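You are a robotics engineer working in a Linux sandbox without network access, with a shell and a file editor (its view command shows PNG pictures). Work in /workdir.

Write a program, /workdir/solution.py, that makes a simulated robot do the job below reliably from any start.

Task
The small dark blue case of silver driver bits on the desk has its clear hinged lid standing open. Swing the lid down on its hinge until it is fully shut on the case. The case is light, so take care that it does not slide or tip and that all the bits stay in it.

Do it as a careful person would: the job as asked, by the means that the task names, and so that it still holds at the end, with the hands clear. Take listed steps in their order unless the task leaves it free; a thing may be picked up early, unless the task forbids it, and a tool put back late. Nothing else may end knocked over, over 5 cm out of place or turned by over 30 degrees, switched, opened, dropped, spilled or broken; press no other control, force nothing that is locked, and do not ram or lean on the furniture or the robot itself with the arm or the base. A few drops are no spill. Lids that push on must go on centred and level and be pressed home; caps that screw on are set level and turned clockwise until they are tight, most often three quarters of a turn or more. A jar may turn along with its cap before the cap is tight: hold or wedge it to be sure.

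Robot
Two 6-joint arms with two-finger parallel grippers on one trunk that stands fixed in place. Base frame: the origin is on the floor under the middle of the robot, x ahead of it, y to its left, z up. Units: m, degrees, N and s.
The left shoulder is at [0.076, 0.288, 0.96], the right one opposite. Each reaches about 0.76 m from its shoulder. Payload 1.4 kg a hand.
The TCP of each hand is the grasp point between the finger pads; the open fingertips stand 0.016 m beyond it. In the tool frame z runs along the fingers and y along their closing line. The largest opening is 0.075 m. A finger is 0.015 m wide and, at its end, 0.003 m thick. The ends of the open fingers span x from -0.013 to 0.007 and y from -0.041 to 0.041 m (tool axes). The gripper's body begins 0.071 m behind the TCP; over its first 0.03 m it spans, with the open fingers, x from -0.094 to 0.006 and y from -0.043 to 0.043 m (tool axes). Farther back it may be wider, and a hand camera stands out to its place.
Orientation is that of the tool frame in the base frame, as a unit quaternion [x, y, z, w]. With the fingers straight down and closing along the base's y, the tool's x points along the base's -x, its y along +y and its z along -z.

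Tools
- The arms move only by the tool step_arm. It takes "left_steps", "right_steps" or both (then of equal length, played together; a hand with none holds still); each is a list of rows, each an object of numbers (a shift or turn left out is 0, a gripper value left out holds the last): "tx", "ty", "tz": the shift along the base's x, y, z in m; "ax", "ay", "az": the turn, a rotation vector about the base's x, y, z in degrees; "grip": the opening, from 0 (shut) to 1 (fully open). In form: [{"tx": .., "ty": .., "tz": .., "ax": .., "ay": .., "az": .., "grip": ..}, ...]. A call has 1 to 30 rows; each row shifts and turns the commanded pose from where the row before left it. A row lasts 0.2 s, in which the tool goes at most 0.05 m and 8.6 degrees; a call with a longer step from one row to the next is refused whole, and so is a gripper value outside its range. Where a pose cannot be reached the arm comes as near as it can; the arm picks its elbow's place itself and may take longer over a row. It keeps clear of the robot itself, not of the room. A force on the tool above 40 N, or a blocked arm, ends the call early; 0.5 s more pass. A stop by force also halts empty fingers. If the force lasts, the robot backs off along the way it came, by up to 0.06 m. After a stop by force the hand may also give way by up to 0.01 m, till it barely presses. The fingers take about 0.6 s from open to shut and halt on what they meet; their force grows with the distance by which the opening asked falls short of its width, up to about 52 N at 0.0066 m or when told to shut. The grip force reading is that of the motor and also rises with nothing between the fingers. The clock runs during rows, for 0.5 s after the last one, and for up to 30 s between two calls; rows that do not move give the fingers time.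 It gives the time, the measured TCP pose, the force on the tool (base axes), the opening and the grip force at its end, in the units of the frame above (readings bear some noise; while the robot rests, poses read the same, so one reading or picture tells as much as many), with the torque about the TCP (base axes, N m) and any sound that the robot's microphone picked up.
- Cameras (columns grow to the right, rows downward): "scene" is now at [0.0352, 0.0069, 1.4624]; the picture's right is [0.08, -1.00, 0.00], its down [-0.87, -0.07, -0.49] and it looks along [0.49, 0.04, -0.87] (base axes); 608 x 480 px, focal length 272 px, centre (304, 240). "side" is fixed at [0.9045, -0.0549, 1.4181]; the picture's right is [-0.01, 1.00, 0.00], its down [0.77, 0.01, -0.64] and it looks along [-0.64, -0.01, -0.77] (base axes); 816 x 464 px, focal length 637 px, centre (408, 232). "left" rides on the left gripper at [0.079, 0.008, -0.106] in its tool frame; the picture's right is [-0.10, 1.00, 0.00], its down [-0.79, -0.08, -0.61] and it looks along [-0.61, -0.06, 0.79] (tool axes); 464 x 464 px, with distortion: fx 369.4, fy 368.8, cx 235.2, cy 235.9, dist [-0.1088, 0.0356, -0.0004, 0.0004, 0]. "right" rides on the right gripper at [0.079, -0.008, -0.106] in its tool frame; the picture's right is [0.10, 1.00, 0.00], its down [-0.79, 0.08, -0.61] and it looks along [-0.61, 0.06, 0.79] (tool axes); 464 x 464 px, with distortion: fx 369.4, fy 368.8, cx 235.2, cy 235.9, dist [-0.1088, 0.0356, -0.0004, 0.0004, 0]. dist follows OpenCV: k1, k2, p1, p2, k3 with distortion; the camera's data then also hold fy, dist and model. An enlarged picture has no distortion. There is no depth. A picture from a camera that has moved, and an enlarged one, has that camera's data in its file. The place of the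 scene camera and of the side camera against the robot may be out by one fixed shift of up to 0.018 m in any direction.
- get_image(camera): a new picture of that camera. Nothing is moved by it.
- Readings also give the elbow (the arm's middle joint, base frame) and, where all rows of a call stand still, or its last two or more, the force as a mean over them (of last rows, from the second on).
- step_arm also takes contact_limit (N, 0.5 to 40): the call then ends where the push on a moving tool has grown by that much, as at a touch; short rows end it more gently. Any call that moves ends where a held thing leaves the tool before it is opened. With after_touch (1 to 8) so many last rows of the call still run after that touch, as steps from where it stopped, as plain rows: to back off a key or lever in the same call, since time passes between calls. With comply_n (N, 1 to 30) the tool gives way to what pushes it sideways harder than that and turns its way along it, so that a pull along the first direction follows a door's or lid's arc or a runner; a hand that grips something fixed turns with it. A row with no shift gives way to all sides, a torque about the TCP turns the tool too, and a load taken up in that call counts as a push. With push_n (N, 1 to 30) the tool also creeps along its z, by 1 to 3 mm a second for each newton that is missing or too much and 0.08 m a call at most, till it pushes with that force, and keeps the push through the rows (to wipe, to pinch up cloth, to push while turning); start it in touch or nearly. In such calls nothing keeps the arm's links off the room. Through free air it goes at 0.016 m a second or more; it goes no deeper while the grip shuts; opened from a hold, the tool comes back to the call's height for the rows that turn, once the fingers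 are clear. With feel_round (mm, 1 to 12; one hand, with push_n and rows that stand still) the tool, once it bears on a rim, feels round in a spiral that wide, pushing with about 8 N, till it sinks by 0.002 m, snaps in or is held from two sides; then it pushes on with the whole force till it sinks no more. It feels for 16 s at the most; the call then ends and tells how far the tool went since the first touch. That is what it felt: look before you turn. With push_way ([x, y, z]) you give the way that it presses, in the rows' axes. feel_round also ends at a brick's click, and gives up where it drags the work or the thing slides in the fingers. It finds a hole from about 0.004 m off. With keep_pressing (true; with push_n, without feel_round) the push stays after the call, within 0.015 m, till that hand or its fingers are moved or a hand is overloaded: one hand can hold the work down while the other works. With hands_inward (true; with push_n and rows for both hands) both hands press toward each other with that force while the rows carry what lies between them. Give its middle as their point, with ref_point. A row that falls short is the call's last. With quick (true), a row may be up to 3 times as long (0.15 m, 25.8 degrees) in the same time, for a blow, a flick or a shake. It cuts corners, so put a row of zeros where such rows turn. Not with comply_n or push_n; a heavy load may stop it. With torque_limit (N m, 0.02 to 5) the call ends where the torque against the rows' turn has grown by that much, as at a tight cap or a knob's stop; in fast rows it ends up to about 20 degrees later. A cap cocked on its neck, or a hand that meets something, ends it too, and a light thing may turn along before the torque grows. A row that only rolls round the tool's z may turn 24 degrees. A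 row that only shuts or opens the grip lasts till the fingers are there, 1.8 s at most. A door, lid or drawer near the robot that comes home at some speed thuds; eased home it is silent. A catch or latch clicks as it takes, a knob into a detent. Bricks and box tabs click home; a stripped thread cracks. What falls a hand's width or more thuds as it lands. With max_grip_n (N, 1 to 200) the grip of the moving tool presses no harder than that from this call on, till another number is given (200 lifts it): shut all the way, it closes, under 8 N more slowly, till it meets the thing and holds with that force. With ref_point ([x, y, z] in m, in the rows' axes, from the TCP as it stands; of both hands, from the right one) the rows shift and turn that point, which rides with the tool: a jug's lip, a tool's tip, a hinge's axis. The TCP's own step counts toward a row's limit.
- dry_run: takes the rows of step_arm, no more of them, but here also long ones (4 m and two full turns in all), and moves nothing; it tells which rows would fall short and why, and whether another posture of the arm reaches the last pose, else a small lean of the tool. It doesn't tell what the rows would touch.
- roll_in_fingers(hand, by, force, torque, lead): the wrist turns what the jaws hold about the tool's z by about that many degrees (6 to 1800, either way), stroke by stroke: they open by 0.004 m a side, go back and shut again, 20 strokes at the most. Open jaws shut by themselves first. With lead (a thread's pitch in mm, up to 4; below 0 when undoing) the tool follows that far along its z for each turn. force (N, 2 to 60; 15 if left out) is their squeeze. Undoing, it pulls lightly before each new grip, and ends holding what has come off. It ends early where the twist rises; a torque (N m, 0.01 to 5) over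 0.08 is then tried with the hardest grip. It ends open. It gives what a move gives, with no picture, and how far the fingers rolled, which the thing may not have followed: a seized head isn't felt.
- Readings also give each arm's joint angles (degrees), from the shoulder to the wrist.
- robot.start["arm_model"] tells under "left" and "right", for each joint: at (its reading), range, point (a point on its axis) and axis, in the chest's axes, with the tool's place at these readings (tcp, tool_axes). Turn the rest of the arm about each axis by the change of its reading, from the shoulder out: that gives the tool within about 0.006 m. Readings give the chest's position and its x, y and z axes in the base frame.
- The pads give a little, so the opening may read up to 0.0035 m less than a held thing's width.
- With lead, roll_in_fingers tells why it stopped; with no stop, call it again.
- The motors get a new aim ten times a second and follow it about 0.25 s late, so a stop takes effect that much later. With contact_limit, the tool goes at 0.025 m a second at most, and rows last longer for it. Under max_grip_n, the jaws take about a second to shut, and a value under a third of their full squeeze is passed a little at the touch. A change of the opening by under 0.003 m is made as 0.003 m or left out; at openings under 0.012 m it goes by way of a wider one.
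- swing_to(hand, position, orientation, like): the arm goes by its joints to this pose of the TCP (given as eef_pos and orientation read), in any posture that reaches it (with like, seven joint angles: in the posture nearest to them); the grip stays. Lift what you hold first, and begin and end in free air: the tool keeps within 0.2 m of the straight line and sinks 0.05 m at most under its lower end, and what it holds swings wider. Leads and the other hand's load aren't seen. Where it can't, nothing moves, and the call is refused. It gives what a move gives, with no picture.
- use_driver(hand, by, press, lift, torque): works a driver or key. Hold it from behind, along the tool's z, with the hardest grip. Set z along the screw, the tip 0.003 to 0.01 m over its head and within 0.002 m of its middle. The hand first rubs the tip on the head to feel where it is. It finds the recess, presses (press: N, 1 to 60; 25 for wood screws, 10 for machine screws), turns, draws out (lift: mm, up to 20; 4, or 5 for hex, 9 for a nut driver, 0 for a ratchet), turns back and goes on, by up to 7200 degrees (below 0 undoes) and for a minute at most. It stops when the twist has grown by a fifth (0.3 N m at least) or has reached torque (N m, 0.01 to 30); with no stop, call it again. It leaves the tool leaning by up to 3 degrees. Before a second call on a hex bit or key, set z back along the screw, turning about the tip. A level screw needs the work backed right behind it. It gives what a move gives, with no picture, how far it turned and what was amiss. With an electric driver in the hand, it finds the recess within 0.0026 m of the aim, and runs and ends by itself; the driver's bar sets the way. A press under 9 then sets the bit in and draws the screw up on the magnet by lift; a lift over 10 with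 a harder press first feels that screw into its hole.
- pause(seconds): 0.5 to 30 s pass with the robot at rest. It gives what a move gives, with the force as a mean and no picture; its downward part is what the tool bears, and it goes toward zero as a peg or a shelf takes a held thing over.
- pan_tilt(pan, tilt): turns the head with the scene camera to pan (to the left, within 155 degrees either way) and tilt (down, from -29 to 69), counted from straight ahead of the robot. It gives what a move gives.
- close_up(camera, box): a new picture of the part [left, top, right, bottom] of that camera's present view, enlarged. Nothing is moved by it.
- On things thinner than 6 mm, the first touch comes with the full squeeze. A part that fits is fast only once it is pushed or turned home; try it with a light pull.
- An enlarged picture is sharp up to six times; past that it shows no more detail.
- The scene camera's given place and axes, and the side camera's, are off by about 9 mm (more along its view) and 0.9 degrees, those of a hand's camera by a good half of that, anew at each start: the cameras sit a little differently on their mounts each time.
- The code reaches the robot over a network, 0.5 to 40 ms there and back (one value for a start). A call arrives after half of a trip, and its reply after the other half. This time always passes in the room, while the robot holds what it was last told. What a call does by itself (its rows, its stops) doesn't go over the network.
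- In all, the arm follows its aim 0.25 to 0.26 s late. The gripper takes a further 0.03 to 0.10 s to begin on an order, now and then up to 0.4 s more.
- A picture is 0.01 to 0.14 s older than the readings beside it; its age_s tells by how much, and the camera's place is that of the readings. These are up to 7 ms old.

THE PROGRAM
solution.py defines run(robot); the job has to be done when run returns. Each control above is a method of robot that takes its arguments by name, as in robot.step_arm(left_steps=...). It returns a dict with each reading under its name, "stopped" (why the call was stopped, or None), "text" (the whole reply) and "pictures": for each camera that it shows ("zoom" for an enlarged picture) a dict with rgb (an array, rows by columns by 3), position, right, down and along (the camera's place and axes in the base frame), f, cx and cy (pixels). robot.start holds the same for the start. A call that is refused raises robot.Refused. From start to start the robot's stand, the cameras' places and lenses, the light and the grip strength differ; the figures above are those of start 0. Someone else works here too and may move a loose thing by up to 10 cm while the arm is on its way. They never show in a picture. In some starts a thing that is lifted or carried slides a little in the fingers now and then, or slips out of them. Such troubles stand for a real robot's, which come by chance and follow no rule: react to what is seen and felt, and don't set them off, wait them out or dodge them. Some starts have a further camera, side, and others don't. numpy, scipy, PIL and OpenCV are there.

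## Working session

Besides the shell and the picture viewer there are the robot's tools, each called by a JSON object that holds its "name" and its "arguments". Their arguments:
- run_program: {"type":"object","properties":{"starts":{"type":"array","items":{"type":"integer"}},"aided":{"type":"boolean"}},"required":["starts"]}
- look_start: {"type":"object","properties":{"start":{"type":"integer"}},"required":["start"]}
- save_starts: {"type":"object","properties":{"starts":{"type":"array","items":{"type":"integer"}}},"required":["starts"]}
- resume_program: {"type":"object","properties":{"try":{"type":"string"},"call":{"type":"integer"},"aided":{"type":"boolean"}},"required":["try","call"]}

Start 0 reads:
time_s: 0.0
left_eef_pos: [0.3238, 0.0819, 0.9573]
left_orientation: [0.002, 1.0, -0.007, 0.003]
left_force: [-0.3, -0.9, 0.5]
left_torque: [-0.02, -0.03, 0.0]
left_opening: 0.075
left_grip_force: 0.1
left_joint angles: [35.1, 22.7, 0.0, 82.4, 74.1, 89.6, 35.0]
left_elbow: [0.16, 0.2301, 1.204]
right_eef_pos: [0.304, -0.1388, 0.9562]
right_orientation: [0.002, 1.0, 0.004, 0.002]
right_force: [0.6, 0.4, 0.7]
right_torque: [0.02, 0.0, 0.02]
right_opening: 0.075
right_grip_force: 0.0
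right_joint angles: [29.1, 12.5, 0.0, 96.0, 71.1, 89.7, 29.3]
right_elbow: [0.1269, -0.2631, 1.218]
chest position: [0.0, 0.0001, 0.96]
chest axes: [[1.0, -0.0004, 0.0], [0.0004, 1.0, 0.0], [0.0, 0.0, 1.0]]
head pan, tilt: [4.8, 60.4]
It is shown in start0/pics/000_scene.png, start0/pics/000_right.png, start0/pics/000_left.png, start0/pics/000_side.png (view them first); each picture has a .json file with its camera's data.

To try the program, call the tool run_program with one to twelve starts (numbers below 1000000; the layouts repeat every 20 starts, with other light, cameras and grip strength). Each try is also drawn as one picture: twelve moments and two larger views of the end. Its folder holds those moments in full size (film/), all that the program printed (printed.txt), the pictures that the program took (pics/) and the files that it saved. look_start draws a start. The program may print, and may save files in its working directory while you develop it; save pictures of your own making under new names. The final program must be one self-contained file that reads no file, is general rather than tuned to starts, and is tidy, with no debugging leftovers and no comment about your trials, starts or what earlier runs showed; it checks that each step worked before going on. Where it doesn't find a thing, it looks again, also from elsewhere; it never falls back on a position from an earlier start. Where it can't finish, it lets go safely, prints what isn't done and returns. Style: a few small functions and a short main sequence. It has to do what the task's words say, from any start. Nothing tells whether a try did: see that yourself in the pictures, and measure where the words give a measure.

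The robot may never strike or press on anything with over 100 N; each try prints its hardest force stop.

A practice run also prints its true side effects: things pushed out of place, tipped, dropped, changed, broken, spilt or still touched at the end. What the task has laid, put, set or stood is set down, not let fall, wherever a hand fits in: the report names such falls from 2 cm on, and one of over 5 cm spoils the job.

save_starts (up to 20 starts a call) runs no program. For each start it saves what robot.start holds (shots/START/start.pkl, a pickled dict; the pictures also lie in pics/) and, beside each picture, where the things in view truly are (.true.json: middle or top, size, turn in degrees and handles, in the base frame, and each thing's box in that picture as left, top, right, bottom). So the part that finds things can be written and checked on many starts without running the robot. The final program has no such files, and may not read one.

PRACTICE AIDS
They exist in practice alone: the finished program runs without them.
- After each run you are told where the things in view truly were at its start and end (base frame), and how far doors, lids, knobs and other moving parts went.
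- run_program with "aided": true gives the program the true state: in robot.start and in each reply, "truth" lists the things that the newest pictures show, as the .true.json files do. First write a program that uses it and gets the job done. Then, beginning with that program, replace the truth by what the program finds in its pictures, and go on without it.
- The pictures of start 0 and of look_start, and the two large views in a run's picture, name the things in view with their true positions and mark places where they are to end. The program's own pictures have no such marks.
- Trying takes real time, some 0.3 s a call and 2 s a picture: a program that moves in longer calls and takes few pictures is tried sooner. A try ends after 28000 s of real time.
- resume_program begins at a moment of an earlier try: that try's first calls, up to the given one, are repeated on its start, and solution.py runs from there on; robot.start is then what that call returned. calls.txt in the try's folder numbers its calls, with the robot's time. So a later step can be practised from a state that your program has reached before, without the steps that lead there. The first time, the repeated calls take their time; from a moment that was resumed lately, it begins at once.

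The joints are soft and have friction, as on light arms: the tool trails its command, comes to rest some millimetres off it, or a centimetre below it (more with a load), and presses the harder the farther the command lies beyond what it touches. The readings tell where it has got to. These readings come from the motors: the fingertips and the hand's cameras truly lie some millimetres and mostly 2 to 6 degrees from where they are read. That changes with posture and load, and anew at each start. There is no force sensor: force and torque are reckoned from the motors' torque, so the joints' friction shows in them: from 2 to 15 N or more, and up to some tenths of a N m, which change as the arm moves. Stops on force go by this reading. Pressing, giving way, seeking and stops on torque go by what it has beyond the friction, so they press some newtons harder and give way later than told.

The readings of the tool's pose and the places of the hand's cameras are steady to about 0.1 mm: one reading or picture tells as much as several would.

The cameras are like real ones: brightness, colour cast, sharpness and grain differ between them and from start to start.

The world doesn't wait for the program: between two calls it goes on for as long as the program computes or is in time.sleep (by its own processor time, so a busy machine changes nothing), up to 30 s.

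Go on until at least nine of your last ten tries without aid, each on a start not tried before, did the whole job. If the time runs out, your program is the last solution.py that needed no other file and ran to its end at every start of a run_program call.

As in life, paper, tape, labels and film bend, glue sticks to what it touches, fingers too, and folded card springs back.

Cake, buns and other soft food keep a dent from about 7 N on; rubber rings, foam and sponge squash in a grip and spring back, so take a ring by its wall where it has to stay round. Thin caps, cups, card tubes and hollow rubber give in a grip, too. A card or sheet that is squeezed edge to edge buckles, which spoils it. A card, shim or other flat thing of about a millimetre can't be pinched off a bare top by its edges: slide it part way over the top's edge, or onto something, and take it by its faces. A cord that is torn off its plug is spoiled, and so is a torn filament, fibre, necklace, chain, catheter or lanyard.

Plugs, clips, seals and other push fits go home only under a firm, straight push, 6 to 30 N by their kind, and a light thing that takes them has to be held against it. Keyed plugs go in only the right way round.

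```bash
cd /workdir; ls -laR . | head -50; cat start0/pics/*.json
```

```text
.:
total 16
drwxr-xr-x  4 agent agent 4096 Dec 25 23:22 .
drwxr-xr-x 22 root  root  4096 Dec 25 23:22 ..
drwxr-xr-x  2 agent agent 4096 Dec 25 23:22 pics
drwxr-xr-x  3 agent agent 4096 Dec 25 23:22 start0

./pics:
total 8
drwxr-xr-x 2 agent agent 4096 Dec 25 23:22 .
drwxr-xr-x 4 agent agent 4096 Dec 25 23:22 ..

./start0:
total 12
drwxr-xr-x 3 agent agent 4096 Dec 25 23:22 .
drwxr-xr-x 4 agent agent 4096 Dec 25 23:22 ..
drwxr-xr-x 2 agent agent 4096 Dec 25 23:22 pics

./start0/pics:
total 1468
drwxr-xr-x 2 agent agent   4096 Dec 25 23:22 .
drwxr-xr-x 3 agent agent   4096 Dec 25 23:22 ..
-rw-r--r-- 1 agent agent    278 Jan  1  1970 000_left.json
-rw-r--r-- 1 agent agent 273059 Jan  1  1970 000_left.png
-rw-r--r-- 1 agent agent    278 Jan  1  1970 000_right.json
-rw-r--r-- 1 agent agent 285341 Jan  1  1970 000_right.png
-rw-r--r-- 1 agent agent    198 Jan  1  1970 000_scene.json
-rw-r--r-- 1 agent agent 413966 Jan  1  1970 000_scene.png
-rw-r--r-- 1 agent agent    199 Jan  1  1970 000_side.json
-rw-r--r-- 1 agent agent 498111 Jan  1  1970 000_side.png
{"position": [0.2435, 0.0911, 1.0621], "right": [0.1011, 0.9948, -0.0139], "down": [0.7828, -0.0709, 0.6183], "along": [0.614, -0.0734, -0.7858], "f": 369.4, "cx": 235.2, "cy": 235.9, "fy": 368.8, "dist": [-0.1088, 0.0356, -0.0004, 0.0004, 0], "model": "radial", "age_s": 0.018}{"position": [0.2242, -0.1473, 1.0632], "right": [-0.0926, 0.9956, 0.0065], "down": [0.7857, 0.0691, 0.6147], "along": [0.6116, 0.0621, -0.7888], "f": 369.4, "cx": 235.2, "cy": 235.9, "fy": 368.8, "dist": [-0.1088, 0.0356, -0.0004, 0.0004, 0], "model": "radial", "age_s": 0.044}{"position": [0.0352, 0.0069, 1.4624], "right": [0.0837, -0.9965, 0.0], "down": [-0.8663, -0.0728, -0.4942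], "along": [0.4924, 0.0414, -0.8694], "f": 271.6, "cx": 304.0, "cy": 240.0, "age_s": 0.031}{"position": [0.9045, -0.0549, 1.4181], "right": [-0.0106, 0.9999, 0.0], "down": [0.7678, 0.0081, -0.6407], "along": [-0.6406, -0.0068, -0.7678], "f": 637.4, "cx": 408.0, "cy": 232.0, "age_s": 0.017}
```

View /workdir/start0/pics/000_scene.png

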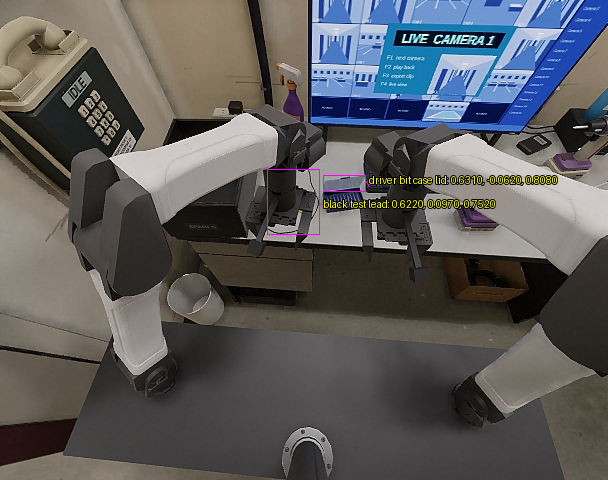

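View /workdir/start0/pics/000_right.png

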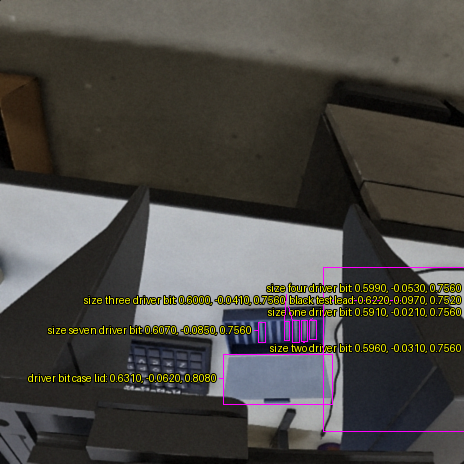

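View /workdir/start0/pics/000_left.png

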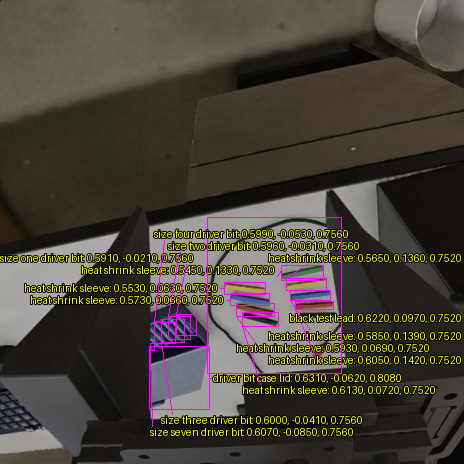

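View /workdir/start0/pics/000_side.png

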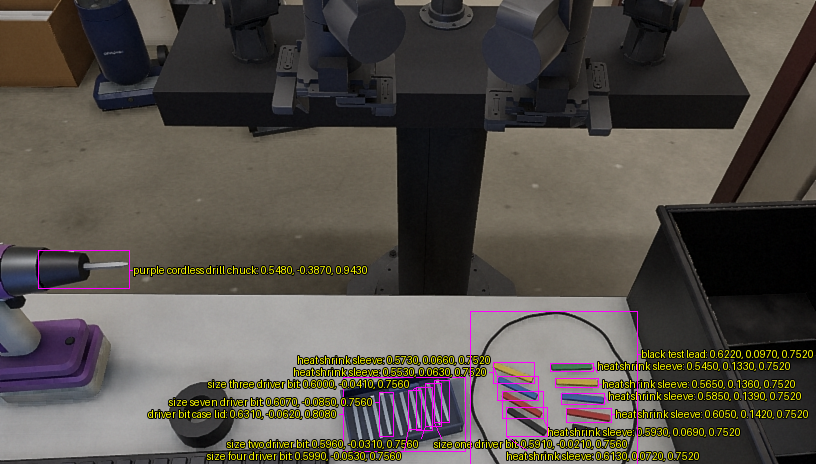

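{"name": "save_starts", "arguments": {"starts": [0,1,2,3,4,5,6,7,8,9,10,11,12,13,14,15,16,17,18,19]}}

```text
shots/0: start.pkl, pics/000_scene.true.json, pics/000_right.true.json, pics/000_left.true.json, pics/000_side.true.json
shots/1: start.pkl, pics/000_scene.true.json, pics/000_right.true.json, pics/000_left.true.json, pics/000_side.true.json
shots/2: start.pkl, pics/000_scene.true.json, pics/000_right.true.json, pics/000_left.true.json, pics/000_side.true.json
shots/3: start.pkl, pics/000_scene.true.json, pics/000_right.true.json, pics/000_left.true.json, pics/000_side.true.json
shots/4: start.pkl, pics/000_scene.true.json, pics/000_right.true.json, pics/000_left.true.json, pics/000_side.true.json
shots/5: start.pkl, pics/000_scene.true.json, pics/000_right.true.json, pics/000_left.true.json, pics/000_side.true.json
shots/6: start.pkl, pics/000_scene.true.json, pics/000_right.true.json, pics/000_left.true.json, pics/000_side.true.json
shots/7: start.pkl, pics/000_scene.true.json, pics/000_right.true.json, pics/000_left.true.json, pics/000_side.true.json
shots/8: start.pkl, pics/000_scene.true.json, pics/000_right.true.json, pics/000_left.true.json, pics/000_side.true.json
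shots/9: start.pkl, pics/000_scene.true.json, pics/000_right.true.json, pics/000_left.true.json, pics/000_side.true.json
shots/10: start.pkl, pics/000_scene.true.json, pics/000_right.true.json, pics/000_left.true.json, pics/000_side.true.json
shots/11: start.pkl, pics/000_scene.true.json, pics/000_right.true.json, pics/000_left.true.json, pics/000_side.true.json
shots/12: start.pkl, pics/000_scene.true.json, pics/000_right.true.json, pics/000_left.true.json, pics/000_side.true.json
shots/13: start.pkl, pics/000_scene.true.json, pics/000_right.true.json, pics/000_left.true.json, pics/000_side.true.json
shots/14: start.pkl, pics/000_scene.true.json, pics/000_right.true.json, pics/000_left.true.json, pics/000_side.true.json
shots/15: start.pkl, pics/000_scene.true.json, pics/000_right.true.json, pics/000_left.true.json, pics/000_side.true.json
shots/16: start.pkl, pics/000_scene.true.json, pics/000_right.true.json, pics/000_left.true.json, pics/000_side.true.json
shots/17: start.pkl, pics/000_scene.true.json, pics/000_right.true.json, pics/000_left.true.json, pics/000_side.true.json
shots/18: start.pkl, pics/000_scene.true.json, pics/000_right.true.json, pics/000_left.true.json, pics/000_side.true.json
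shots/19: start.pkl, pics/000_scene.true.json, pics/000_right.true.json, pics/000_left.true.json, pics/000_side.true.json
```

```bash
cd /workdir; ls shots/0 shots/0/pics; cat shots/0/pics/000_scene.true.json; echo; cat shots/0/pics/000_right.true.json; echo; python3 -c "
import pickle
d=pickle.load(open('shots/0/start.pkl','rb'))
for k,v in d.items():
    if k=='pictures':
        for c,p in v.items(): print(c,{a:(b.shape if hasattr(b,'shape') and b.ndim>1 else b) for a,b in p.items()})
    else: print(k,v)
"; nproc; free -g; python3 -c "import cv2,scipy,numpy;print(cv2.__version__,scipy.__version__,numpy.__version__)"; pip list 2>/dev/null
```

```text
shots/0:
pics
start.pkl

shots/0/pics:
000_left.json
000_left.png
000_left.true.json
000_right.json
000_right.png
000_right.true.json
000_scene.json
000_scene.png
000_scene.true.json
000_side.json
000_side.png
000_side.true.json
{"time_s": 0.0, "things": [{"name": "driver bit case lid", "centre": [0.631, -0.062, 0.808], "handles": [[0.621, -0.064, 0.845]], "moves": "turns", "axis": [-0.24, 0.97, 0.0], "pivot": [0.64, -0.06, 0.772], "now": 75.0, "shut_open": [0.0, 100.0], "box": [323, 175, 365, 191]}, {"name": "heat shrink sleeve", "centre": [0.545, 0.133, 0.752], "size": [0.048, 0.008, 0.004], "yaw": -88.0, "tilt": 0, "foot_top_z": [0.75, 0.754]}, {"name": "heat shrink sleeve", "centre": [0.553, 0.063, 0.752], "size": [0.048, 0.008, 0.004], "yaw": -114.0, "tilt": 0, "foot_top_z": [0.75, 0.754]}, {"name": "heat shrink sleeve", "centre": [0.565, 0.136, 0.752], "size": [0.048, 0.008, 0.004], "yaw": -92.0, "tilt": 0, "foot_top_z": [0.75, 0.754]}, {"name": "heat shrink sleeve", "centre": [0.573, 0.066, 0.752], "size": [0.048, 0.008, 0.004], "yaw": -118.0, "tilt": 0, "foot_top_z": [0.75, 0.754]}, {"name": "heat shrink sleeve",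 "centre": [0.585, 0.139, 0.752], "size": [0.048, 0.008, 0.004], "yaw": -96.0, "tilt": 0, "foot_top_z": [0.75, 0.754]}, {"name": "heat shrink sleeve", "centre": [0.593, 0.069, 0.752], "size": [0.048, 0.008, 0.004], "yaw": -122.0, "tilt": 0, "foot_top_z": [0.75, 0.754]}, {"name": "purple cordless drill chuck", "centre": [0.548, -0.387, 0.943], "moves": "turns", "axis": [-0.09, 1.0, 0.0], "pivot": [0.549, -0.403, 0.943], "now": -0.0, "shut_open": [0.0, 360.0]}, {"name": "size one driver bit", "centre": [0.591, -0.021, 0.756], "size": [0.05, 0.007, 0.006], "yaw": 13.0, "tilt": 0, "foot_top_z": [0.753, 0.759]}, {"name": "heat shrink sleeve", "centre": [0.605, 0.142, 0.752], "size": [0.048, 0.008, 0.004], "yaw": -100.0, "tilt": 0, "foot_top_z": [0.75, 0.754]}, {"name": "heat shrink sleeve", "centre": [0.613, 0.072, 0.752], "size": [0.048, 0.008, 0.004], "yaw": -126.0, "tilt": 0, "foot_top_z": [0.75, 0.754]}, {"name": "size two driver bit", "centre": [0.596, -0.031, 0.756], "size": [0.05, 0.007, 0.006], "yaw": 14.0, "tilt": 0, "foot_top_z": [0.753, 0.759]}, {"name": "black test lead", "centre": [0.622, 0.097, 0.752], "corners": [[0.88, 0.08, 0.752], [0.88, 0.08, 0.752], [0.503, 0.181, 0.752], [0.478, 0.083, 0.752]], "top_z": 0.752, "box": [267, 169, 319, 234]}, {"name": "size three driver bit", "centre": [0.6, -0.041, 0.756], "size": [0.05, 0.007, 0.006], "yaw": 15.0, "tilt": 0, "foot_top_z": [0.753, 0.759]}, {"name": "size four driver bit", "centre": [0.599, -0.053, 0.756], "size": [0.05, 0.007, 0.006], "yaw": 13.0, "tilt": 0, "foot_top_z": [0.753, 0.759]}, {"name": "size seven driver bit", "centre": [0.607, -0.085, 0.756], "size": [0.05, 0.007, 0.006], "yaw": 13.0, "tilt": 0, "foot_top_z": [0.753, 0.759]}]}
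{"time_s": 0.0, "things": [{"name": "driver bit case lid", "centre": [0.631, -0.062, 0.808], "handles": [[0.621, -0.064, 0.845]], "moves": "turns", "axis": [-0.24, 0.97, 0.0], "pivot": [0.64, -0.06, 0.772], "now": 75.0, "shut_open": [0.0, 100.0], "box": [223, 354, 332, 404]}, {"name": "heat shrink sleeve", "centre": [0.545, 0.133, 0.752], "size": [0.048, 0.008, 0.004], "yaw": -88.0, "tilt": 0, "foot_top_z": [0.75, 0.754]}, {"name": "heat shrink sleeve", "centre": [0.553, 0.063, 0.752], "size": [0.048, 0.008, 0.004], "yaw": -114.0, "tilt": 0, "foot_top_z": [0.75, 0.754]}, {"name": "heat shrink sleeve", "centre": [0.565, 0.136, 0.752], "size": [0.048, 0.008, 0.004], "yaw": -92.0, "tilt": 0, "foot_top_z": [0.75, 0.754]}, {"name": "heat shrink sleeve", "centre": [0.573, 0.066, 0.752], "size": [0.048, 0.008, 0.004], "yaw": -118.0, "tilt": 0, "foot_top_z": [0.75, 0.754]}, {"name": "heat shrink sleeve", "centre": [0.585, 0.139, 0.752], "size": [0.048, 0.008, 0.004], "yaw": -96.0, "tilt": 0, "foot_top_z": [0.75, 0.754]}, {"name": "heat shrink sleeve", "centre": [0.593, 0.069, 0.752], "size": [0.048, 0.008, 0.004], "yaw": -122.0, "tilt": 0, "foot_top_z": [0.75, 0.754]}, {"name": "purple cordless drill chuck", "centre": [0.548, -0.387, 0.943], "moves": "turns", "axis": [-0.09, 1.0, 0.0], "pivot": [0.549, -0.403, 0.943], "now": -0.0, "shut_open": [0.0, 360.0]}, {"name": "size one driver bit", "centre": [0.591, -0.021, 0.756], "size": [0.05, 0.007, 0.006], "yaw": 13.0, "tilt": 0, "foot_top_z": [0.753, 0.759], "box": [309, 320, 316, 339]}, {"name": "heat shrink sleeve", "centre": [0.605, 0.142, 0.752], "size": [0.048, 0.008, 0.004], "yaw": -100.0, "tilt": 0, "foot_top_z": [0.75, 0.754]}, {"name": "heat shrink sleeve", "centre": [0.613, 0.072, 0.752], "size": [0.048, 0.008, 0.004], "yaw":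 -126.0, "tilt": 0, "foot_top_z": [0.75, 0.754]}, {"name": "size two driver bit", "centre": [0.596, -0.031, 0.756], "size": [0.05, 0.007, 0.006], "yaw": 14.0, "tilt": 0, "foot_top_z": [0.753, 0.759], "box": [301, 320, 307, 341]}, {"name": "black test lead", "centre": [0.622, 0.097, 0.752], "corners": [[0.88, 0.08, 0.752], [0.88, 0.08, 0.752], [0.503, 0.181, 0.752], [0.478, 0.083, 0.752]], "top_z": 0.752, "box": [323, 267, 478, 431]}, {"name": "size three driver bit", "centre": [0.6, -0.041, 0.756], "size": [0.05, 0.007, 0.006], "yaw": 15.0, "tilt": 0, "foot_top_z": [0.753, 0.759], "box": [292, 320, 299, 342]}, {"name": "size four driver bit", "centre": [0.599, -0.053, 0.756], "size": [0.05, 0.007, 0.006], "yaw": 13.0, "tilt": 0, "foot_top_z": [0.753, 0.759], "box": [284, 321, 289, 340]}, {"name": "size seven driver bit", "centre": [0.607, -0.085, 0.756], "size": [0.05, 0.007, 0.006], "yaw": 13.0, "tilt": 0, "foot_top_z": [0.753, 0.759], "box": [258, 322, 265, 342]}]}
stopped None
text time_s: 0.0
left_eef_pos: [0.3238, 0.0819, 0.9573]
left_orientation: [0.002, 1.0, -0.007, 0.003]
left_force: [-0.3, -0.9, 0.5]
left_torque: [-0.02, -0.03, 0.0]
left_opening: 0.075
left_grip_force: 0.1
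left_joint angles: [35.1, 22.7, 0.0, 82.4, 74.1, 89.6, 35.0]
left_elbow: [0.16, 0.2301, 1.204]
right_eef_pos: [0.304, -0.1388, 0.9562]
right_orientation: [0.002, 1.0, 0.004, 0.002]
right_force: [0.6, 0.4, 0.7]
right_torque: [0.02, 0.0, 0.02]
right_opening: 0.075
right_grip_force: 0.0
right_joint angles: [29.1, 12.5, 0.0, 96.0, 71.1, 89.7, 29.3]
right_elbow: [0.1269, -0.2631, 1.218]
chest position: [0.0, 0.0001, 0.96]
chest axes: [[1.0, -0.0004, 0.0], [0.0004, 1.0, 0.0], [0.0, 0.0, 1.0]]
head pan, tilt: [4.8, 60.4]
time_s 0.0
left_eef_pos [0.3238, 0.0819, 0.9573]
left_orientation [0.002, 1.0, -0.007, 0.003]
left_force [-0.3, -0.9, 0.5]
left_torque [-0.02, -0.03, 0.0]
left_opening 0.075
left_grip_force 0.1
left_joint angles [35.1, 22.7, 0.0, 82.4, 74.1, 89.6, 35.0]
left_elbow [0.16, 0.2301, 1.204]
right_eef_pos [0.304, -0.1388, 0.9562]
right_orientation [0.002, 1.0, 0.004, 0.002]
right_force [0.6, 0.4, 0.7]
right_torque [0.02, 0.0, 0.02]
right_opening 0.075
right_grip_force 0.0
right_joint angles [29.1, 12.5, 0.0, 96.0, 71.1, 89.7, 29.3]
right_elbow [0.1269, -0.2631, 1.218]
chest position [0.0, 0.0001, 0.96]
chest axes [[1.0, -0.0004, 0.0], [0.0004, 1.0, 0.0], [0.0, 0.0, 1.0]]
head pan, tilt [4.8, 60.4]
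scene {'position': array([0.0352, 0.0069, 1.4624]), 'right': array([ 0.0837, -0.9965,  0.    ]), 'down': array([-0.8663, -0.0728, -0.4942]), 'along': array([ 0.4924,  0.0414, -0.8694]), 'f': 271.6, 'cx': 304.0, 'cy': 240.0, 'age_s': 0.031, 'rgb': (480, 608, 3)}
right {'position': array([ 0.2242, -0.1473,  1.0632]), 'right': array([-0.0926,  0.9956,  0.0065]), 'down': array([0.7857, 0.0691, 0.6147]), 'along': array([ 0.6116,  0.0621, -0.7888]), 'f': 369.4, 'cx': 235.2, 'cy': 235.9, 'fy': 368.8, 'dist': array([-0.1088,  0.0356, -0.0004,  0.0004,  0.    ]), 'model': 'radial', 'age_s': 0.044, 'rgb': (464, 464, 3)}
left {'position': array([0.2435, 0.0911, 1.0621]), 'right': array([ 0.1011,  0.9948, -0.0139]), 'down': array([ 0.7828, -0.0709,  0.6183]), 'along': array([ 0.614 , -0.0734, -0.7858]), 'f': 369.4, 'cx': 235.2, 'cy': 235.9, 'fy': 368.8, 'dist': array([-0.1088,  0.0356, -0.0004,  0.0004,  0.    ]), 'model': 'radial', 'age_s': 0.018, 'rgb': (464, 464, 3)}
side {'position': array([ 0.9045, -0.0549,  1.4181]), 'right': array([-0.0106,  0.9999,  0.    ]), 'down': array([ 0.7678,  0.0081, -0.6407]), 'along': array([-0.6406, -0.0068, -0.7678]), 'f': 637.4, 'cx': 408.0, 'cy': 232.0, 'age_s': 0.017, 'rgb': (464, 816, 3)}
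arm_model {'left': {'at': [35.14, 22.67, 0.0, 82.43, 74.11, 89.58, 34.97], 'range': [[-148.0, 173.0], [-88.0, 118.0], [0.0, 0.0], [2.0, 175.0], [-88.0, 88.0], [2.0, 178.0], [-118.0, 118.0]], 'point': [[0.06, 0.3, -0.0409], [0.0763, 0.2885, 0.0], [0.0763, 0.2885, 0.0], [0.1596, 0.2299, 0.2436], [0.3658, 0.0847, 0.2377], [0.3989, 0.0614, 0.1642], [0.3669, 0.0837, 0.1284]], 'axis': [[0.0, 0.0, -1.0], [0.5756, 0.8177, 0.0], [0.0, 0.0, 0.0], [0.5756, 0.8177, 0.0], [0.5756, 0.8177, 0.0], [0.8177, -0.5755, 0.0137], [-0.007, 0.0138, 0.9999]], 'slides': [False, False, False, False, False, False, False], 'tcp': [0.3238, 0.082, -0.0029], 'tool_axes': [[-1.0, 0.0029, -0.0071], [0.003, 0.9999, -0.0138], [0.007, -0.0138, -0.9999]]}, 'right': {'at': [29.05, 12.53, 0.0, 96.01, 71.1, 89.73, 29.29], 'range': [[-148.0, 173.0], [-88.0, 118.0], [0.0, 0.0], [2.0, 175.0], [-88.0, 88.0], [2.0, 178.0], [-118.0, 118.0]], 'point': [[0.06, -0.3, -0.0409], [0.0775, -0.2903, 0.0], [0.0775, -0.2903, 0.0], [0.1275, -0.2625, 0.2577], [0.3473, -0.1404, 0.2367], [0.3822, -0.121, 0.163], [0.3478, -0.1399, 0.1274]], 'axis': [[0.0, 0.0, 1.0], [-0.4856, 0.8742, 0.0], [0.0, 0.0, 0.0], [-0.4856, 0.8742, 0.0], [-0.4856, 0.8742, 0.0], [-0.8742, -0.4856, -0.0063], [0.0033, 0.0071, -1.0]], 'slides': [False, False, False, False, False, False, False], 'tcp': [0.3042, -0.1388, -0.0037], 'tool_axes': [[-1.0, 0.0041, -0.0032], [0.0041, 1.0, 0.0072], [0.0033, 0.0071, -1.0]]}}
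2
               total        used        free      shared  buff/cache   available
Mem:               3           0           3           0           0           3
Swap:              0           0           0
4.12.0 1.16.1 2.3.5
```

```bash
cd /workdir; cat > sumstart.py <<'E'
import pickle,json,glob,sys,numpy as np
for s in map(int,sys.argv[1:]):
    d=pickle.load(open(f'shots/{s}/start.pkl','rb'))
    lid=None;names={}
    for f in glob.glob(f'shots/{s}/pics/*.true.json'):
        for t in json.load(open(f))['things']:
            names[t['name']]=t
            if 'case lid' in t['name']: lid=t
    if lid:
        yaw=np.degrees(np.arctan2(-lid['axis'][0],lid['axis'][1]))
        L=np.linalg.norm(np.array(lid['handles'][0])-lid['pivot'])
        print(s,'pivot',lid['pivot'],'yaw %.0f'%yaw,'now',lid['now'],lid['shut_open'],'L %.3f'%L,'h',lid['handles'],list(d['pictures']),d['head pan, tilt'],d['chest position'])
    print('    ',d['left_eef_pos'],d['right_eef_pos'],[ (n,t['centre']) for n,t in names.items() if 'driver bit' not in n and 'sleeve' not in n], len([n for n in names if 'driver bit' in n]))
E
python3 sumstart.py $(seq 0 19)
python3 - <<'E'
import pickle,numpy as np,cv2
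ims=[]
for s in range(20):
    d=pickle.load(open(f'/workdir/shots/{s}/start.pkl','rb'))
    im=d['pictures']['scene']['rgb'][:,:,::-1].copy()
    print(im.shape,d['pictures']['scene']['f'])
    im=cv2.resize(im,(608,480))
    cv2.putText(im,str(s),(5,30),0,1,(0,255,255),2)
    ims.append(im)
for k in range(0,20,6):
    g=ims[k:k+6]
    while len(g)<6:g.append(ims[0]*0)
    cv2.imwrite(f'/workdir/m{k}.png',np.vstack([np.hstack(g[:3]),np.hstack(g[3:])]))
E
```

```text
0 pivot [0.64, -0.06, 0.772] yaw 14 now 75.0 [0.0, 100.0] L 0.076 h [[0.621, -0.064, 0.845]] ['scene', 'right', 'left', 'side'] [4.8, 60.4] [0.0, 0.0001, 0.96]
     [0.3238, 0.0819, 0.9573] [0.304, -0.1388, 0.9562] [('purple cordless drill chuck', [0.548, -0.387, 0.943]), ('black test lead', [0.622, 0.097, 0.752])] 6
1 pivot [0.59, 0.04, 0.772] yaw 14 now 75.0 [0.0, 100.0] L 0.076 h [[0.571, 0.036, 0.845]] ['scene', 'right', 'left', 'side'] [5.1, 50.0] [0.0, 0.0002, 0.9599]
     [0.3362, 0.2044, 0.9557] [0.2517, -0.1023, 1.0215] [('black test lead', [0.572, 0.197, 0.752]), ('purple cordless drill chuck', [0.498, -0.287, 0.943])] 5
2 pivot [0.59, -0.01, 0.772] yaw 14 now 75.0 [0.0, 100.0] L 0.076 h [[0.571, -0.014, 0.845]] ['scene', 'right', 'left', 'side'] [15.5, 53.0] [-0.0001, -0.0002, 0.9597]
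     [0.3006, 0.1467, 1.0246] [0.3486, -0.1845, 0.9557] [('purple cordless drill chuck', [0.498, -0.337, 0.943]), ('purple cordless drill trigger', [0.504, -0.404, 0.901]), ('black tape roll', [0.564, -0.236, 0.765]), ('purple cordless drill', [0.505, -0.422, 0.883]), ('purple cordless drill direction switch', [0.507, -0.444, 0.975]), ('drill battery pack', [0.505, -0.419, 0.772])] 9
3 pivot [0.64, -0.01, 0.772] yaw 14 now 75.0 [0.0, 100.0] L 0.076 h [[0.621, -0.014, 0.845]] ['scene', 'right', 'left', 'side'] [-12.7, 38.1] [0.0002, 0.0, 0.9601]
     [0.253, 0.0971, 1.0206] [0.3118, -0.1166, 0.9812] [('purple cordless drill chuck', [0.548, -0.337, 0.943]), ('purple cordless drill trigger', [0.554, -0.404, 0.901]), ('black tape roll', [0.614, -0.236, 0.765]), ('purple cordless drill', [0.555, -0.422, 0.883])] 12
4 pivot [0.64, -0.06, 0.772] yaw 14 now 75.0 [0.0, 100.0] L 0.076 h [[0.621, -0.064, 0.845]] ['scene', 'right', 'left', 'side'] [-4.4, 40.5] [-0.0, 0.0001, 0.96]
     [0.3122, 0.1177, 0.992] [0.3803, -0.2069, 0.9558] [('purple cordless drill chuck', [0.548, -0.387, 0.943]), ('purple cordless drill trigger', [0.554, -0.454, 0.901]), ('black tape roll', [0.614, -0.286, 0.765]), ('purple cordless drill', [0.555, -0.472, 0.883]), ('purple cordless drill direction switch', [0.557, -0.494, 0.975])] 10
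5 pivot [0.59, 0.041, 0.772] yaw 14 now 75.0 [0.0, 100.0] L 0.076 h [[0.571, 0.036, 0.845]] ['scene', 'right', 'left', 'side'] [13.2, 55.4] [-0.0001, -0.0001, 0.96]
     [0.3042, 0.1359, 0.9558] [0.3181, -0.1, 0.957] [('purple cordless drill chuck', [0.498, -0.286, 0.943]), ('purple cordless drill trigger', [0.504, -0.354, 0.901]), ('black tape roll', [0.564, -0.186, 0.765])] 6
6 pivot [0.59, -0.01, 0.772] yaw 14 now 75.0 [0.0, 100.0] L 0.076 h [[0.571, -0.014, 0.845]] ['scene', 'right', 'left', 'side'] [-8.6, 48.5] [0.0001, 0.0, 0.9601]
     [0.3063, 0.1302, 0.9802] [0.3529, -0.1739, 0.9559] [('purple cordless drill chuck', [0.498, -0.337, 0.943]), ('purple cordless drill trigger', [0.504, -0.404, 0.901]), ('black tape roll', [0.564, -0.236, 0.765]), ('purple cordless drill', [0.505, -0.422, 0.883])] 8
7 pivot [0.64, -0.01, 0.772] yaw 14 now 75.0 [0.0, 100.0] L 0.076 h [[0.621, -0.014, 0.845]] ['scene', 'right', 'left', 'side'] [11.8, 50.5] [-0.0, -0.0001, 0.9601]
     [0.3128, 0.1151, 0.9559] [0.35, -0.1832, 0.9561] [('purple cordless drill chuck', [0.548, -0.337, 0.943]), ('purple cordless drill trigger', [0.554, -0.404, 0.901]), ('purple cordless drill', [0.555, -0.422, 0.883]), ('black tape roll', [0.614, -0.236, 0.765])] 6
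8 pivot [0.64, -0.06, 0.772] yaw 14 now 75.0 [0.0, 100.0] L 0.076 h [[0.621, -0.064, 0.845]] ['scene', 'right', 'left', 'side'] [-4.1, 49.6] [-0.0001, -0.0002, 0.96]
     [0.2597, 0.0814, 1.0028] [0.3419, -0.196, 0.9557] [('purple cordless drill chuck', [0.548, -0.387, 0.943]), ('purple cordless drill trigger', [0.554, -0.454, 0.901]), ('black tape roll', [0.614, -0.286, 0.765]), ('purple cordless drill', [0.555, -0.472, 0.883])] 12
9 pivot [0.59, 0.04, 0.772] yaw 14 now 75.0 [0.0, 100.0] L 0.076 h [[0.571, 0.036, 0.845]] ['scene', 'right', 'left', 'side'] [3.8, 50.4] [-0.0, -0.0, 0.9599]
     [0.3786, 0.2159, 0.9562] [0.3178, -0.1015, 0.9566] [('purple cordless drill chuck', [0.498, -0.287, 0.943]), ('black test lead', [0.572, 0.197, 0.752])] 5
10 pivot [0.59, -0.01, 0.772] yaw 14 now 75.0 [0.0, 100.0] L 0.076 h [[0.571, -0.014, 0.845]] ['scene', 'right', 'left', 'side'] [7.9, 41.8] [-0.0, 0.0001, 0.96]
     [0.3071, 0.1269, 0.9995] [0.3446, -0.1928, 0.9559] [('purple cordless drill chuck', [0.498, -0.337, 0.943]), ('purple cordless drill trigger', [0.504, -0.404, 0.901]), ('purple cordless drill', [0.505, -0.422, 0.883]), ('black tape roll', [0.564, -0.236, 0.765]), ('drill battery pack', [0.505, -0.419, 0.772])] 7
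11 pivot [0.64, -0.01, 0.772] yaw 14 now 75.0 [0.0, 100.0] L 0.076 h [[0.621, -0.014, 0.845]] ['scene', 'right', 'left', 'side'] [7.2, 45.1] [0.0002, 0.0002, 0.96]
     [0.2529, 0.099, 1.022] [0.3094, -0.1236, 0.9996] [('purple cordless drill chuck', [0.548, -0.337, 0.943]), ('purple cordless drill trigger', [0.554, -0.404, 0.901]), ('black tape roll', [0.614, -0.236, 0.765])] 12
12 pivot [0.59, 0.041, 0.772] yaw 14 now 75.0 [0.0, 100.0] L 0.076 h [[0.571, 0.036, 0.845]] ['scene', 'right', 'left', 'side'] [12.3, 55.1] [-0.0, -0.0002, 0.96]
     [0.3046, 0.1363, 0.9557] [0.3188, -0.0945, 0.9564] [('purple cordless drill chuck', [0.498, -0.286, 0.943]), ('purple cordless drill trigger', [0.504, -0.354, 0.901]), ('black tape roll', [0.564, -0.186, 0.765])] 6
13 pivot [0.59, -0.01, 0.772] yaw 14 now 75.0 [0.0, 100.0] L 0.076 h [[0.571, -0.014, 0.845]] ['scene', 'right', 'left', 'side'] [1.9, 61.2] [0.0001, -0.0, 0.96]
     [0.3054, 0.1362, 0.9559] [0.2966, -0.1524, 0.9826] [('purple cordless drill chuck', [0.498, -0.337, 0.943]), ('purple cordless drill trigger', [0.504, -0.404, 0.901]), ('black test lead', [0.572, 0.147, 0.752])] 5
14 pivot [0.64, -0.01, 0.772] yaw 14 now 75.0 [0.0, 100.0] L 0.076 h [[0.621, -0.014, 0.845]] ['scene', 'right', 'left', 'side'] [14.4, 50.0] [0.0, 0.0001, 0.96]
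     [0.3097, 0.1227, 0.9824] [0.3436, -0.1944, 0.9561] [('purple cordless drill chuck', [0.548, -0.337, 0.943]), ('purple cordless drill trigger', [0.554, -0.404, 0.901]), ('purple cordless drill', [0.555, -0.422, 0.883]), ('black tape roll', [0.614, -0.236, 0.765]), ('drill battery pack', [0.555, -0.419, 0.772])] 5
15 pivot [0.59, -0.01, 0.772] yaw 14 now 75.0 [0.0, 100.0] L 0.076 h [[0.571, -0.014, 0.845]] ['scene', 'right', 'left', 'side'] [-14.3, 62.7] [0.0001, -0.0001, 0.9599]
     [0.3146, 0.1063, 0.9801] [0.3061, -0.1306, 0.9559] [('purple cordless drill chuck', [0.498, -0.337, 0.943]), ('black tape roll', [0.564, -0.236, 0.765])] 8
16 pivot [0.64, -0.01, 0.772] yaw 14 now 75.0 [0.0, 100.0] L 0.076 h [[0.621, -0.014, 0.845]] ['scene', 'right', 'left', 'side'] [0.1, 53.9] [0.0, 0.0002, 0.9599]
     [0.3072, 0.1339, 0.9564] [0.2975, -0.1505, 0.9836] [('purple cordless drill chuck', [0.548, -0.337, 0.943]), ('black test lead', [0.622, 0.147, 0.752])] 5
17 pivot [0.59, -0.01, 0.772] yaw 14 now 75.0 [0.0, 100.0] L 0.076 h [[0.571, -0.014, 0.845]] ['scene', 'right', 'left', 'side'] [2.9, 45.1] [0.0001, 0.0001, 0.9599]
     [0.3095, 0.1229, 1.0064] [0.3108, -0.1189, 0.9556] [('purple cordless drill chuck', [0.498, -0.337, 0.943])] 11
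18 pivot [0.64, -0.01, 0.772] yaw 14 now 75.0 [0.0, 100.0] L 0.076 h [[0.621, -0.014, 0.845]] ['scene', 'right', 'left', 'side'] [7.0, 45.8] [-0.0001, 0.0001, 0.96]
     [0.3106, 0.1203, 0.9562] [0.3113, -0.1168, 0.956] [('purple cordless drill chuck', [0.548, -0.337, 0.943])] 7
19 pivot [0.64, -0.01, 0.772] yaw 14 now 75.0 [0.0, 100.0] L 0.076 h [[0.621, -0.014, 0.845]] ['scene', 'right', 'left', 'side'] [-15.4, 42.6] [-0.0, 0.0, 0.9599]
     [0.3046, 0.139, 0.956] [0.285, -0.1709, 1.0201] [('purple cordless drill chuck', [0.548, -0.337, 0.943]), ('black test lead', [0.622, 0.147, 0.752]), ('purple cordless drill trigger', [0.554, -0.404, 0.901])] 4
(480, 608, 3) 271.6
(480, 608, 3) 247.3
(480, 608, 3) 235.6
(480, 608, 3) 241.2
(480, 608, 3) 265.6
(480, 608, 3) 279.7
(480, 608, 3) 269.7
(480, 608, 3) 276.8
(480, 608, 3) 243.3
(480, 608, 3) 285.5
(480, 608, 3) 270.7
(480, 608, 3) 249.3
(480, 608, 3) 236.9
(480, 608, 3) 241.2
(480, 608, 3) 298.5
(480, 608, 3) 293.8
(480, 608, 3) 294.7
(480, 608, 3) 242.5
(480, 608, 3) 308.1
(480, 608, 3) 243.6
```

View /workdir/m0.png

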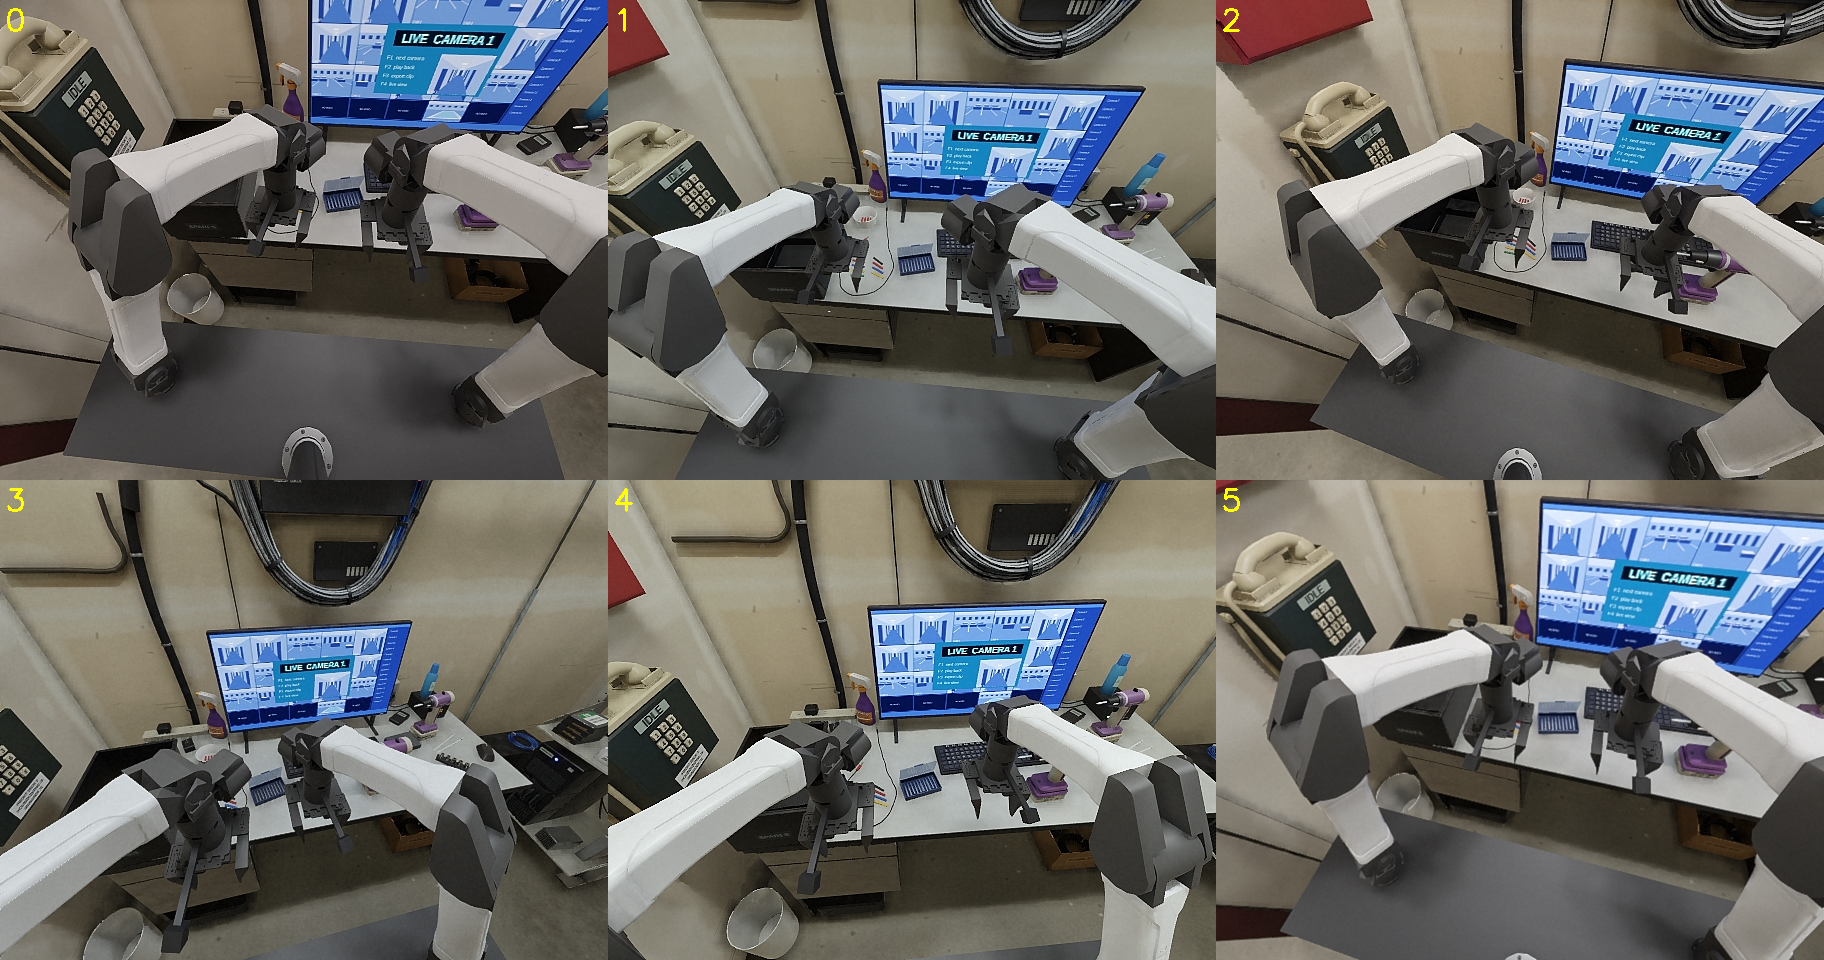

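View /workdir/m6.png

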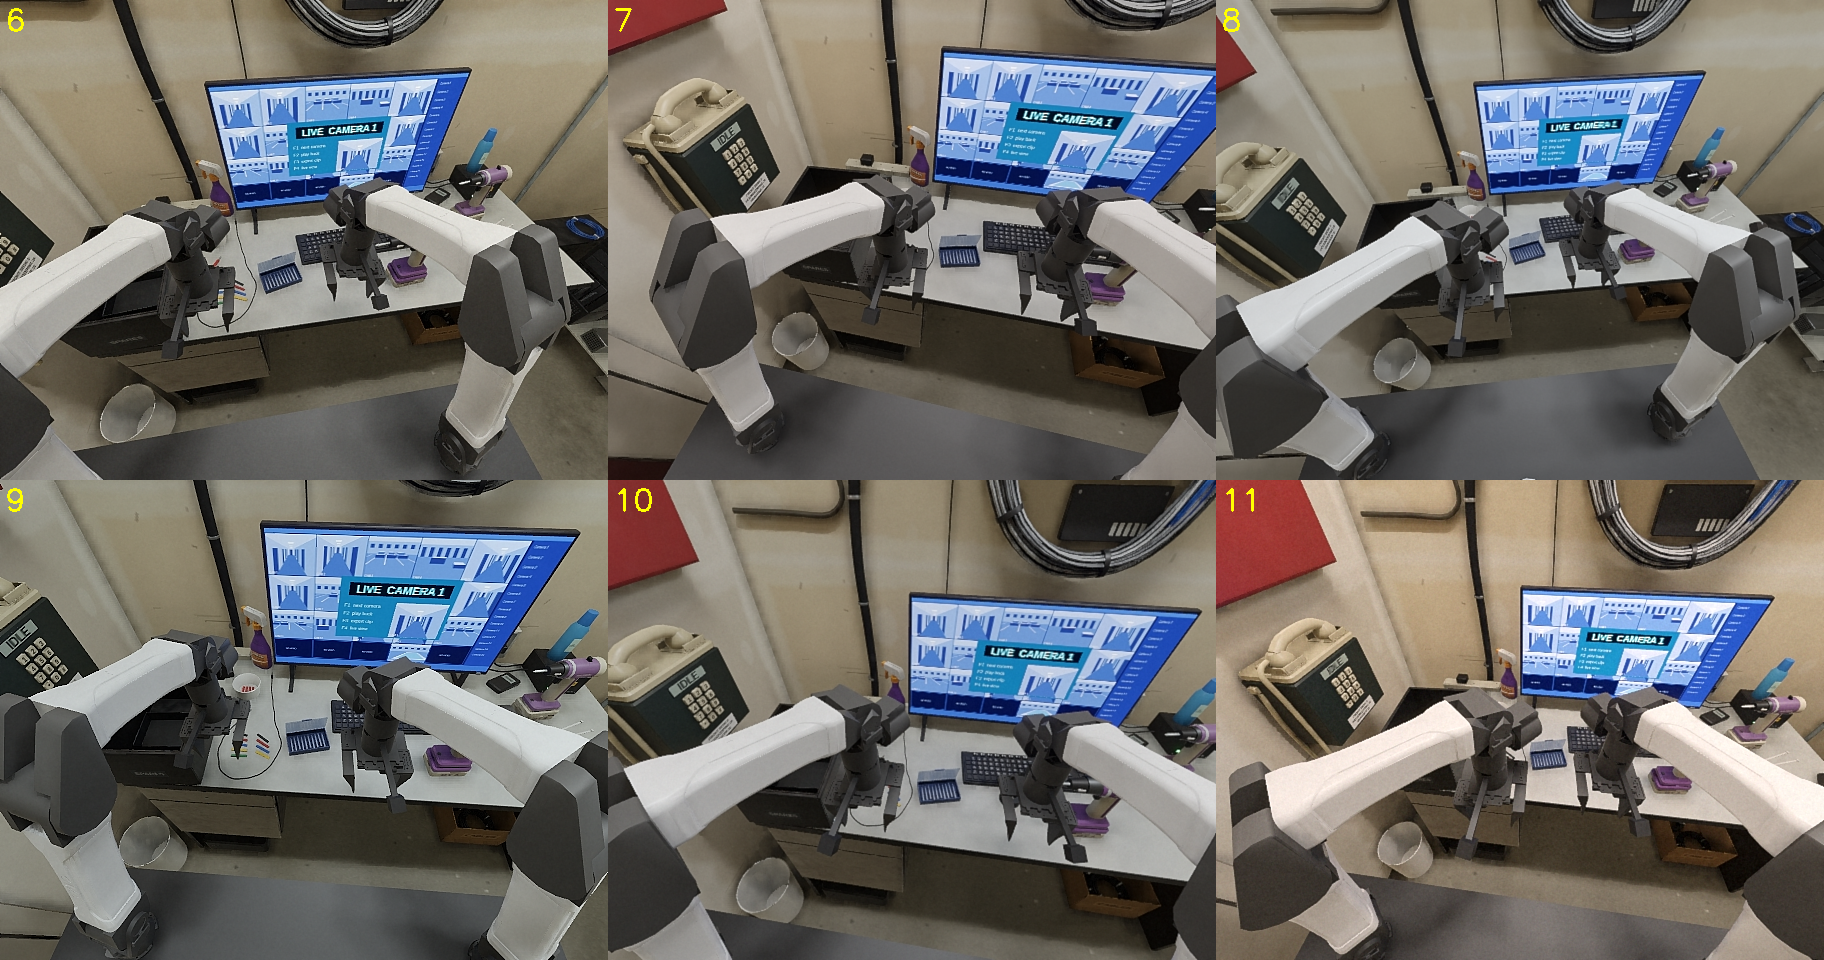

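```bash
cd /workdir; cat > solution.py <<'E'
import numpy as np, cv2, pickle
from scipy.spatial.transform import Rotation as R

def proj(p, X):
    d=np.array(X)-p['position']
    z=d@p['along']
    return p['cx']+p['f']*(d@p['right'])/z, p['cy']+p['f']*(d@p['down'])/z

def run(robot):
    s=robot.start
    print(s.keys())
    lid=[t for t in s['truth'] if 'case lid' in t['name']][0] if isinstance(s['truth'],list) else None
    print(s['truth'])
    c=np.array(lid['pivot'])+[-0.03,-0.008,0.015]
    for cam,w in (('scene',45),('side',100),('right',90)):
        u,v=proj(s['pictures'][cam],c)
        H,W=s['pictures'][cam]['rgb'].shape[:2]
        r=robot.close_up(camera=cam,box=[int(u-w),int(v-w),int(min(W,u+w)),int(min(H,v+w))])
        print(r['text']); print({k:(v.shape if k=='rgb' else v) for k,v in r['pictures']['zoom'].items()})
    for hand in('left','right'):
        p=np.array(s[hand+'_eef_pos'])
        t=np.array(lid['pivot'])+[0.02,0,0.12]
        d=t-p
        print(robot.dry_run(**{hand+'_steps':[dict(tx=d[0],ty=d[1],tz=d[2]),dict(tz=-0.05),dict(tx=-0.08,tz=-0.06)]})['text'])
    p=np.array(s['right_eef_pos'])
    d=np.array(lid['pivot'])+[-0.10,-0.02,0.15]-p
    rows=[dict(tx=d[0]/12,ty=d[1]/12,tz=d[2]/12,az=14/12) for i in range(12)]
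    r=robot.step_arm(right_steps=rows,left_steps=[dict(ty=0.01)]*12)
    print(r['text'],r['pictures'].keys())
    r=robot.step_arm(right_steps=[dict(grip=0)])
    print(r['text'],r['pictures'].keys())
    for cam in('right','scene','side'):
        r=robot.get_image(camera=cam)
    print(r['text'])
E
```

```text
(no output)
```

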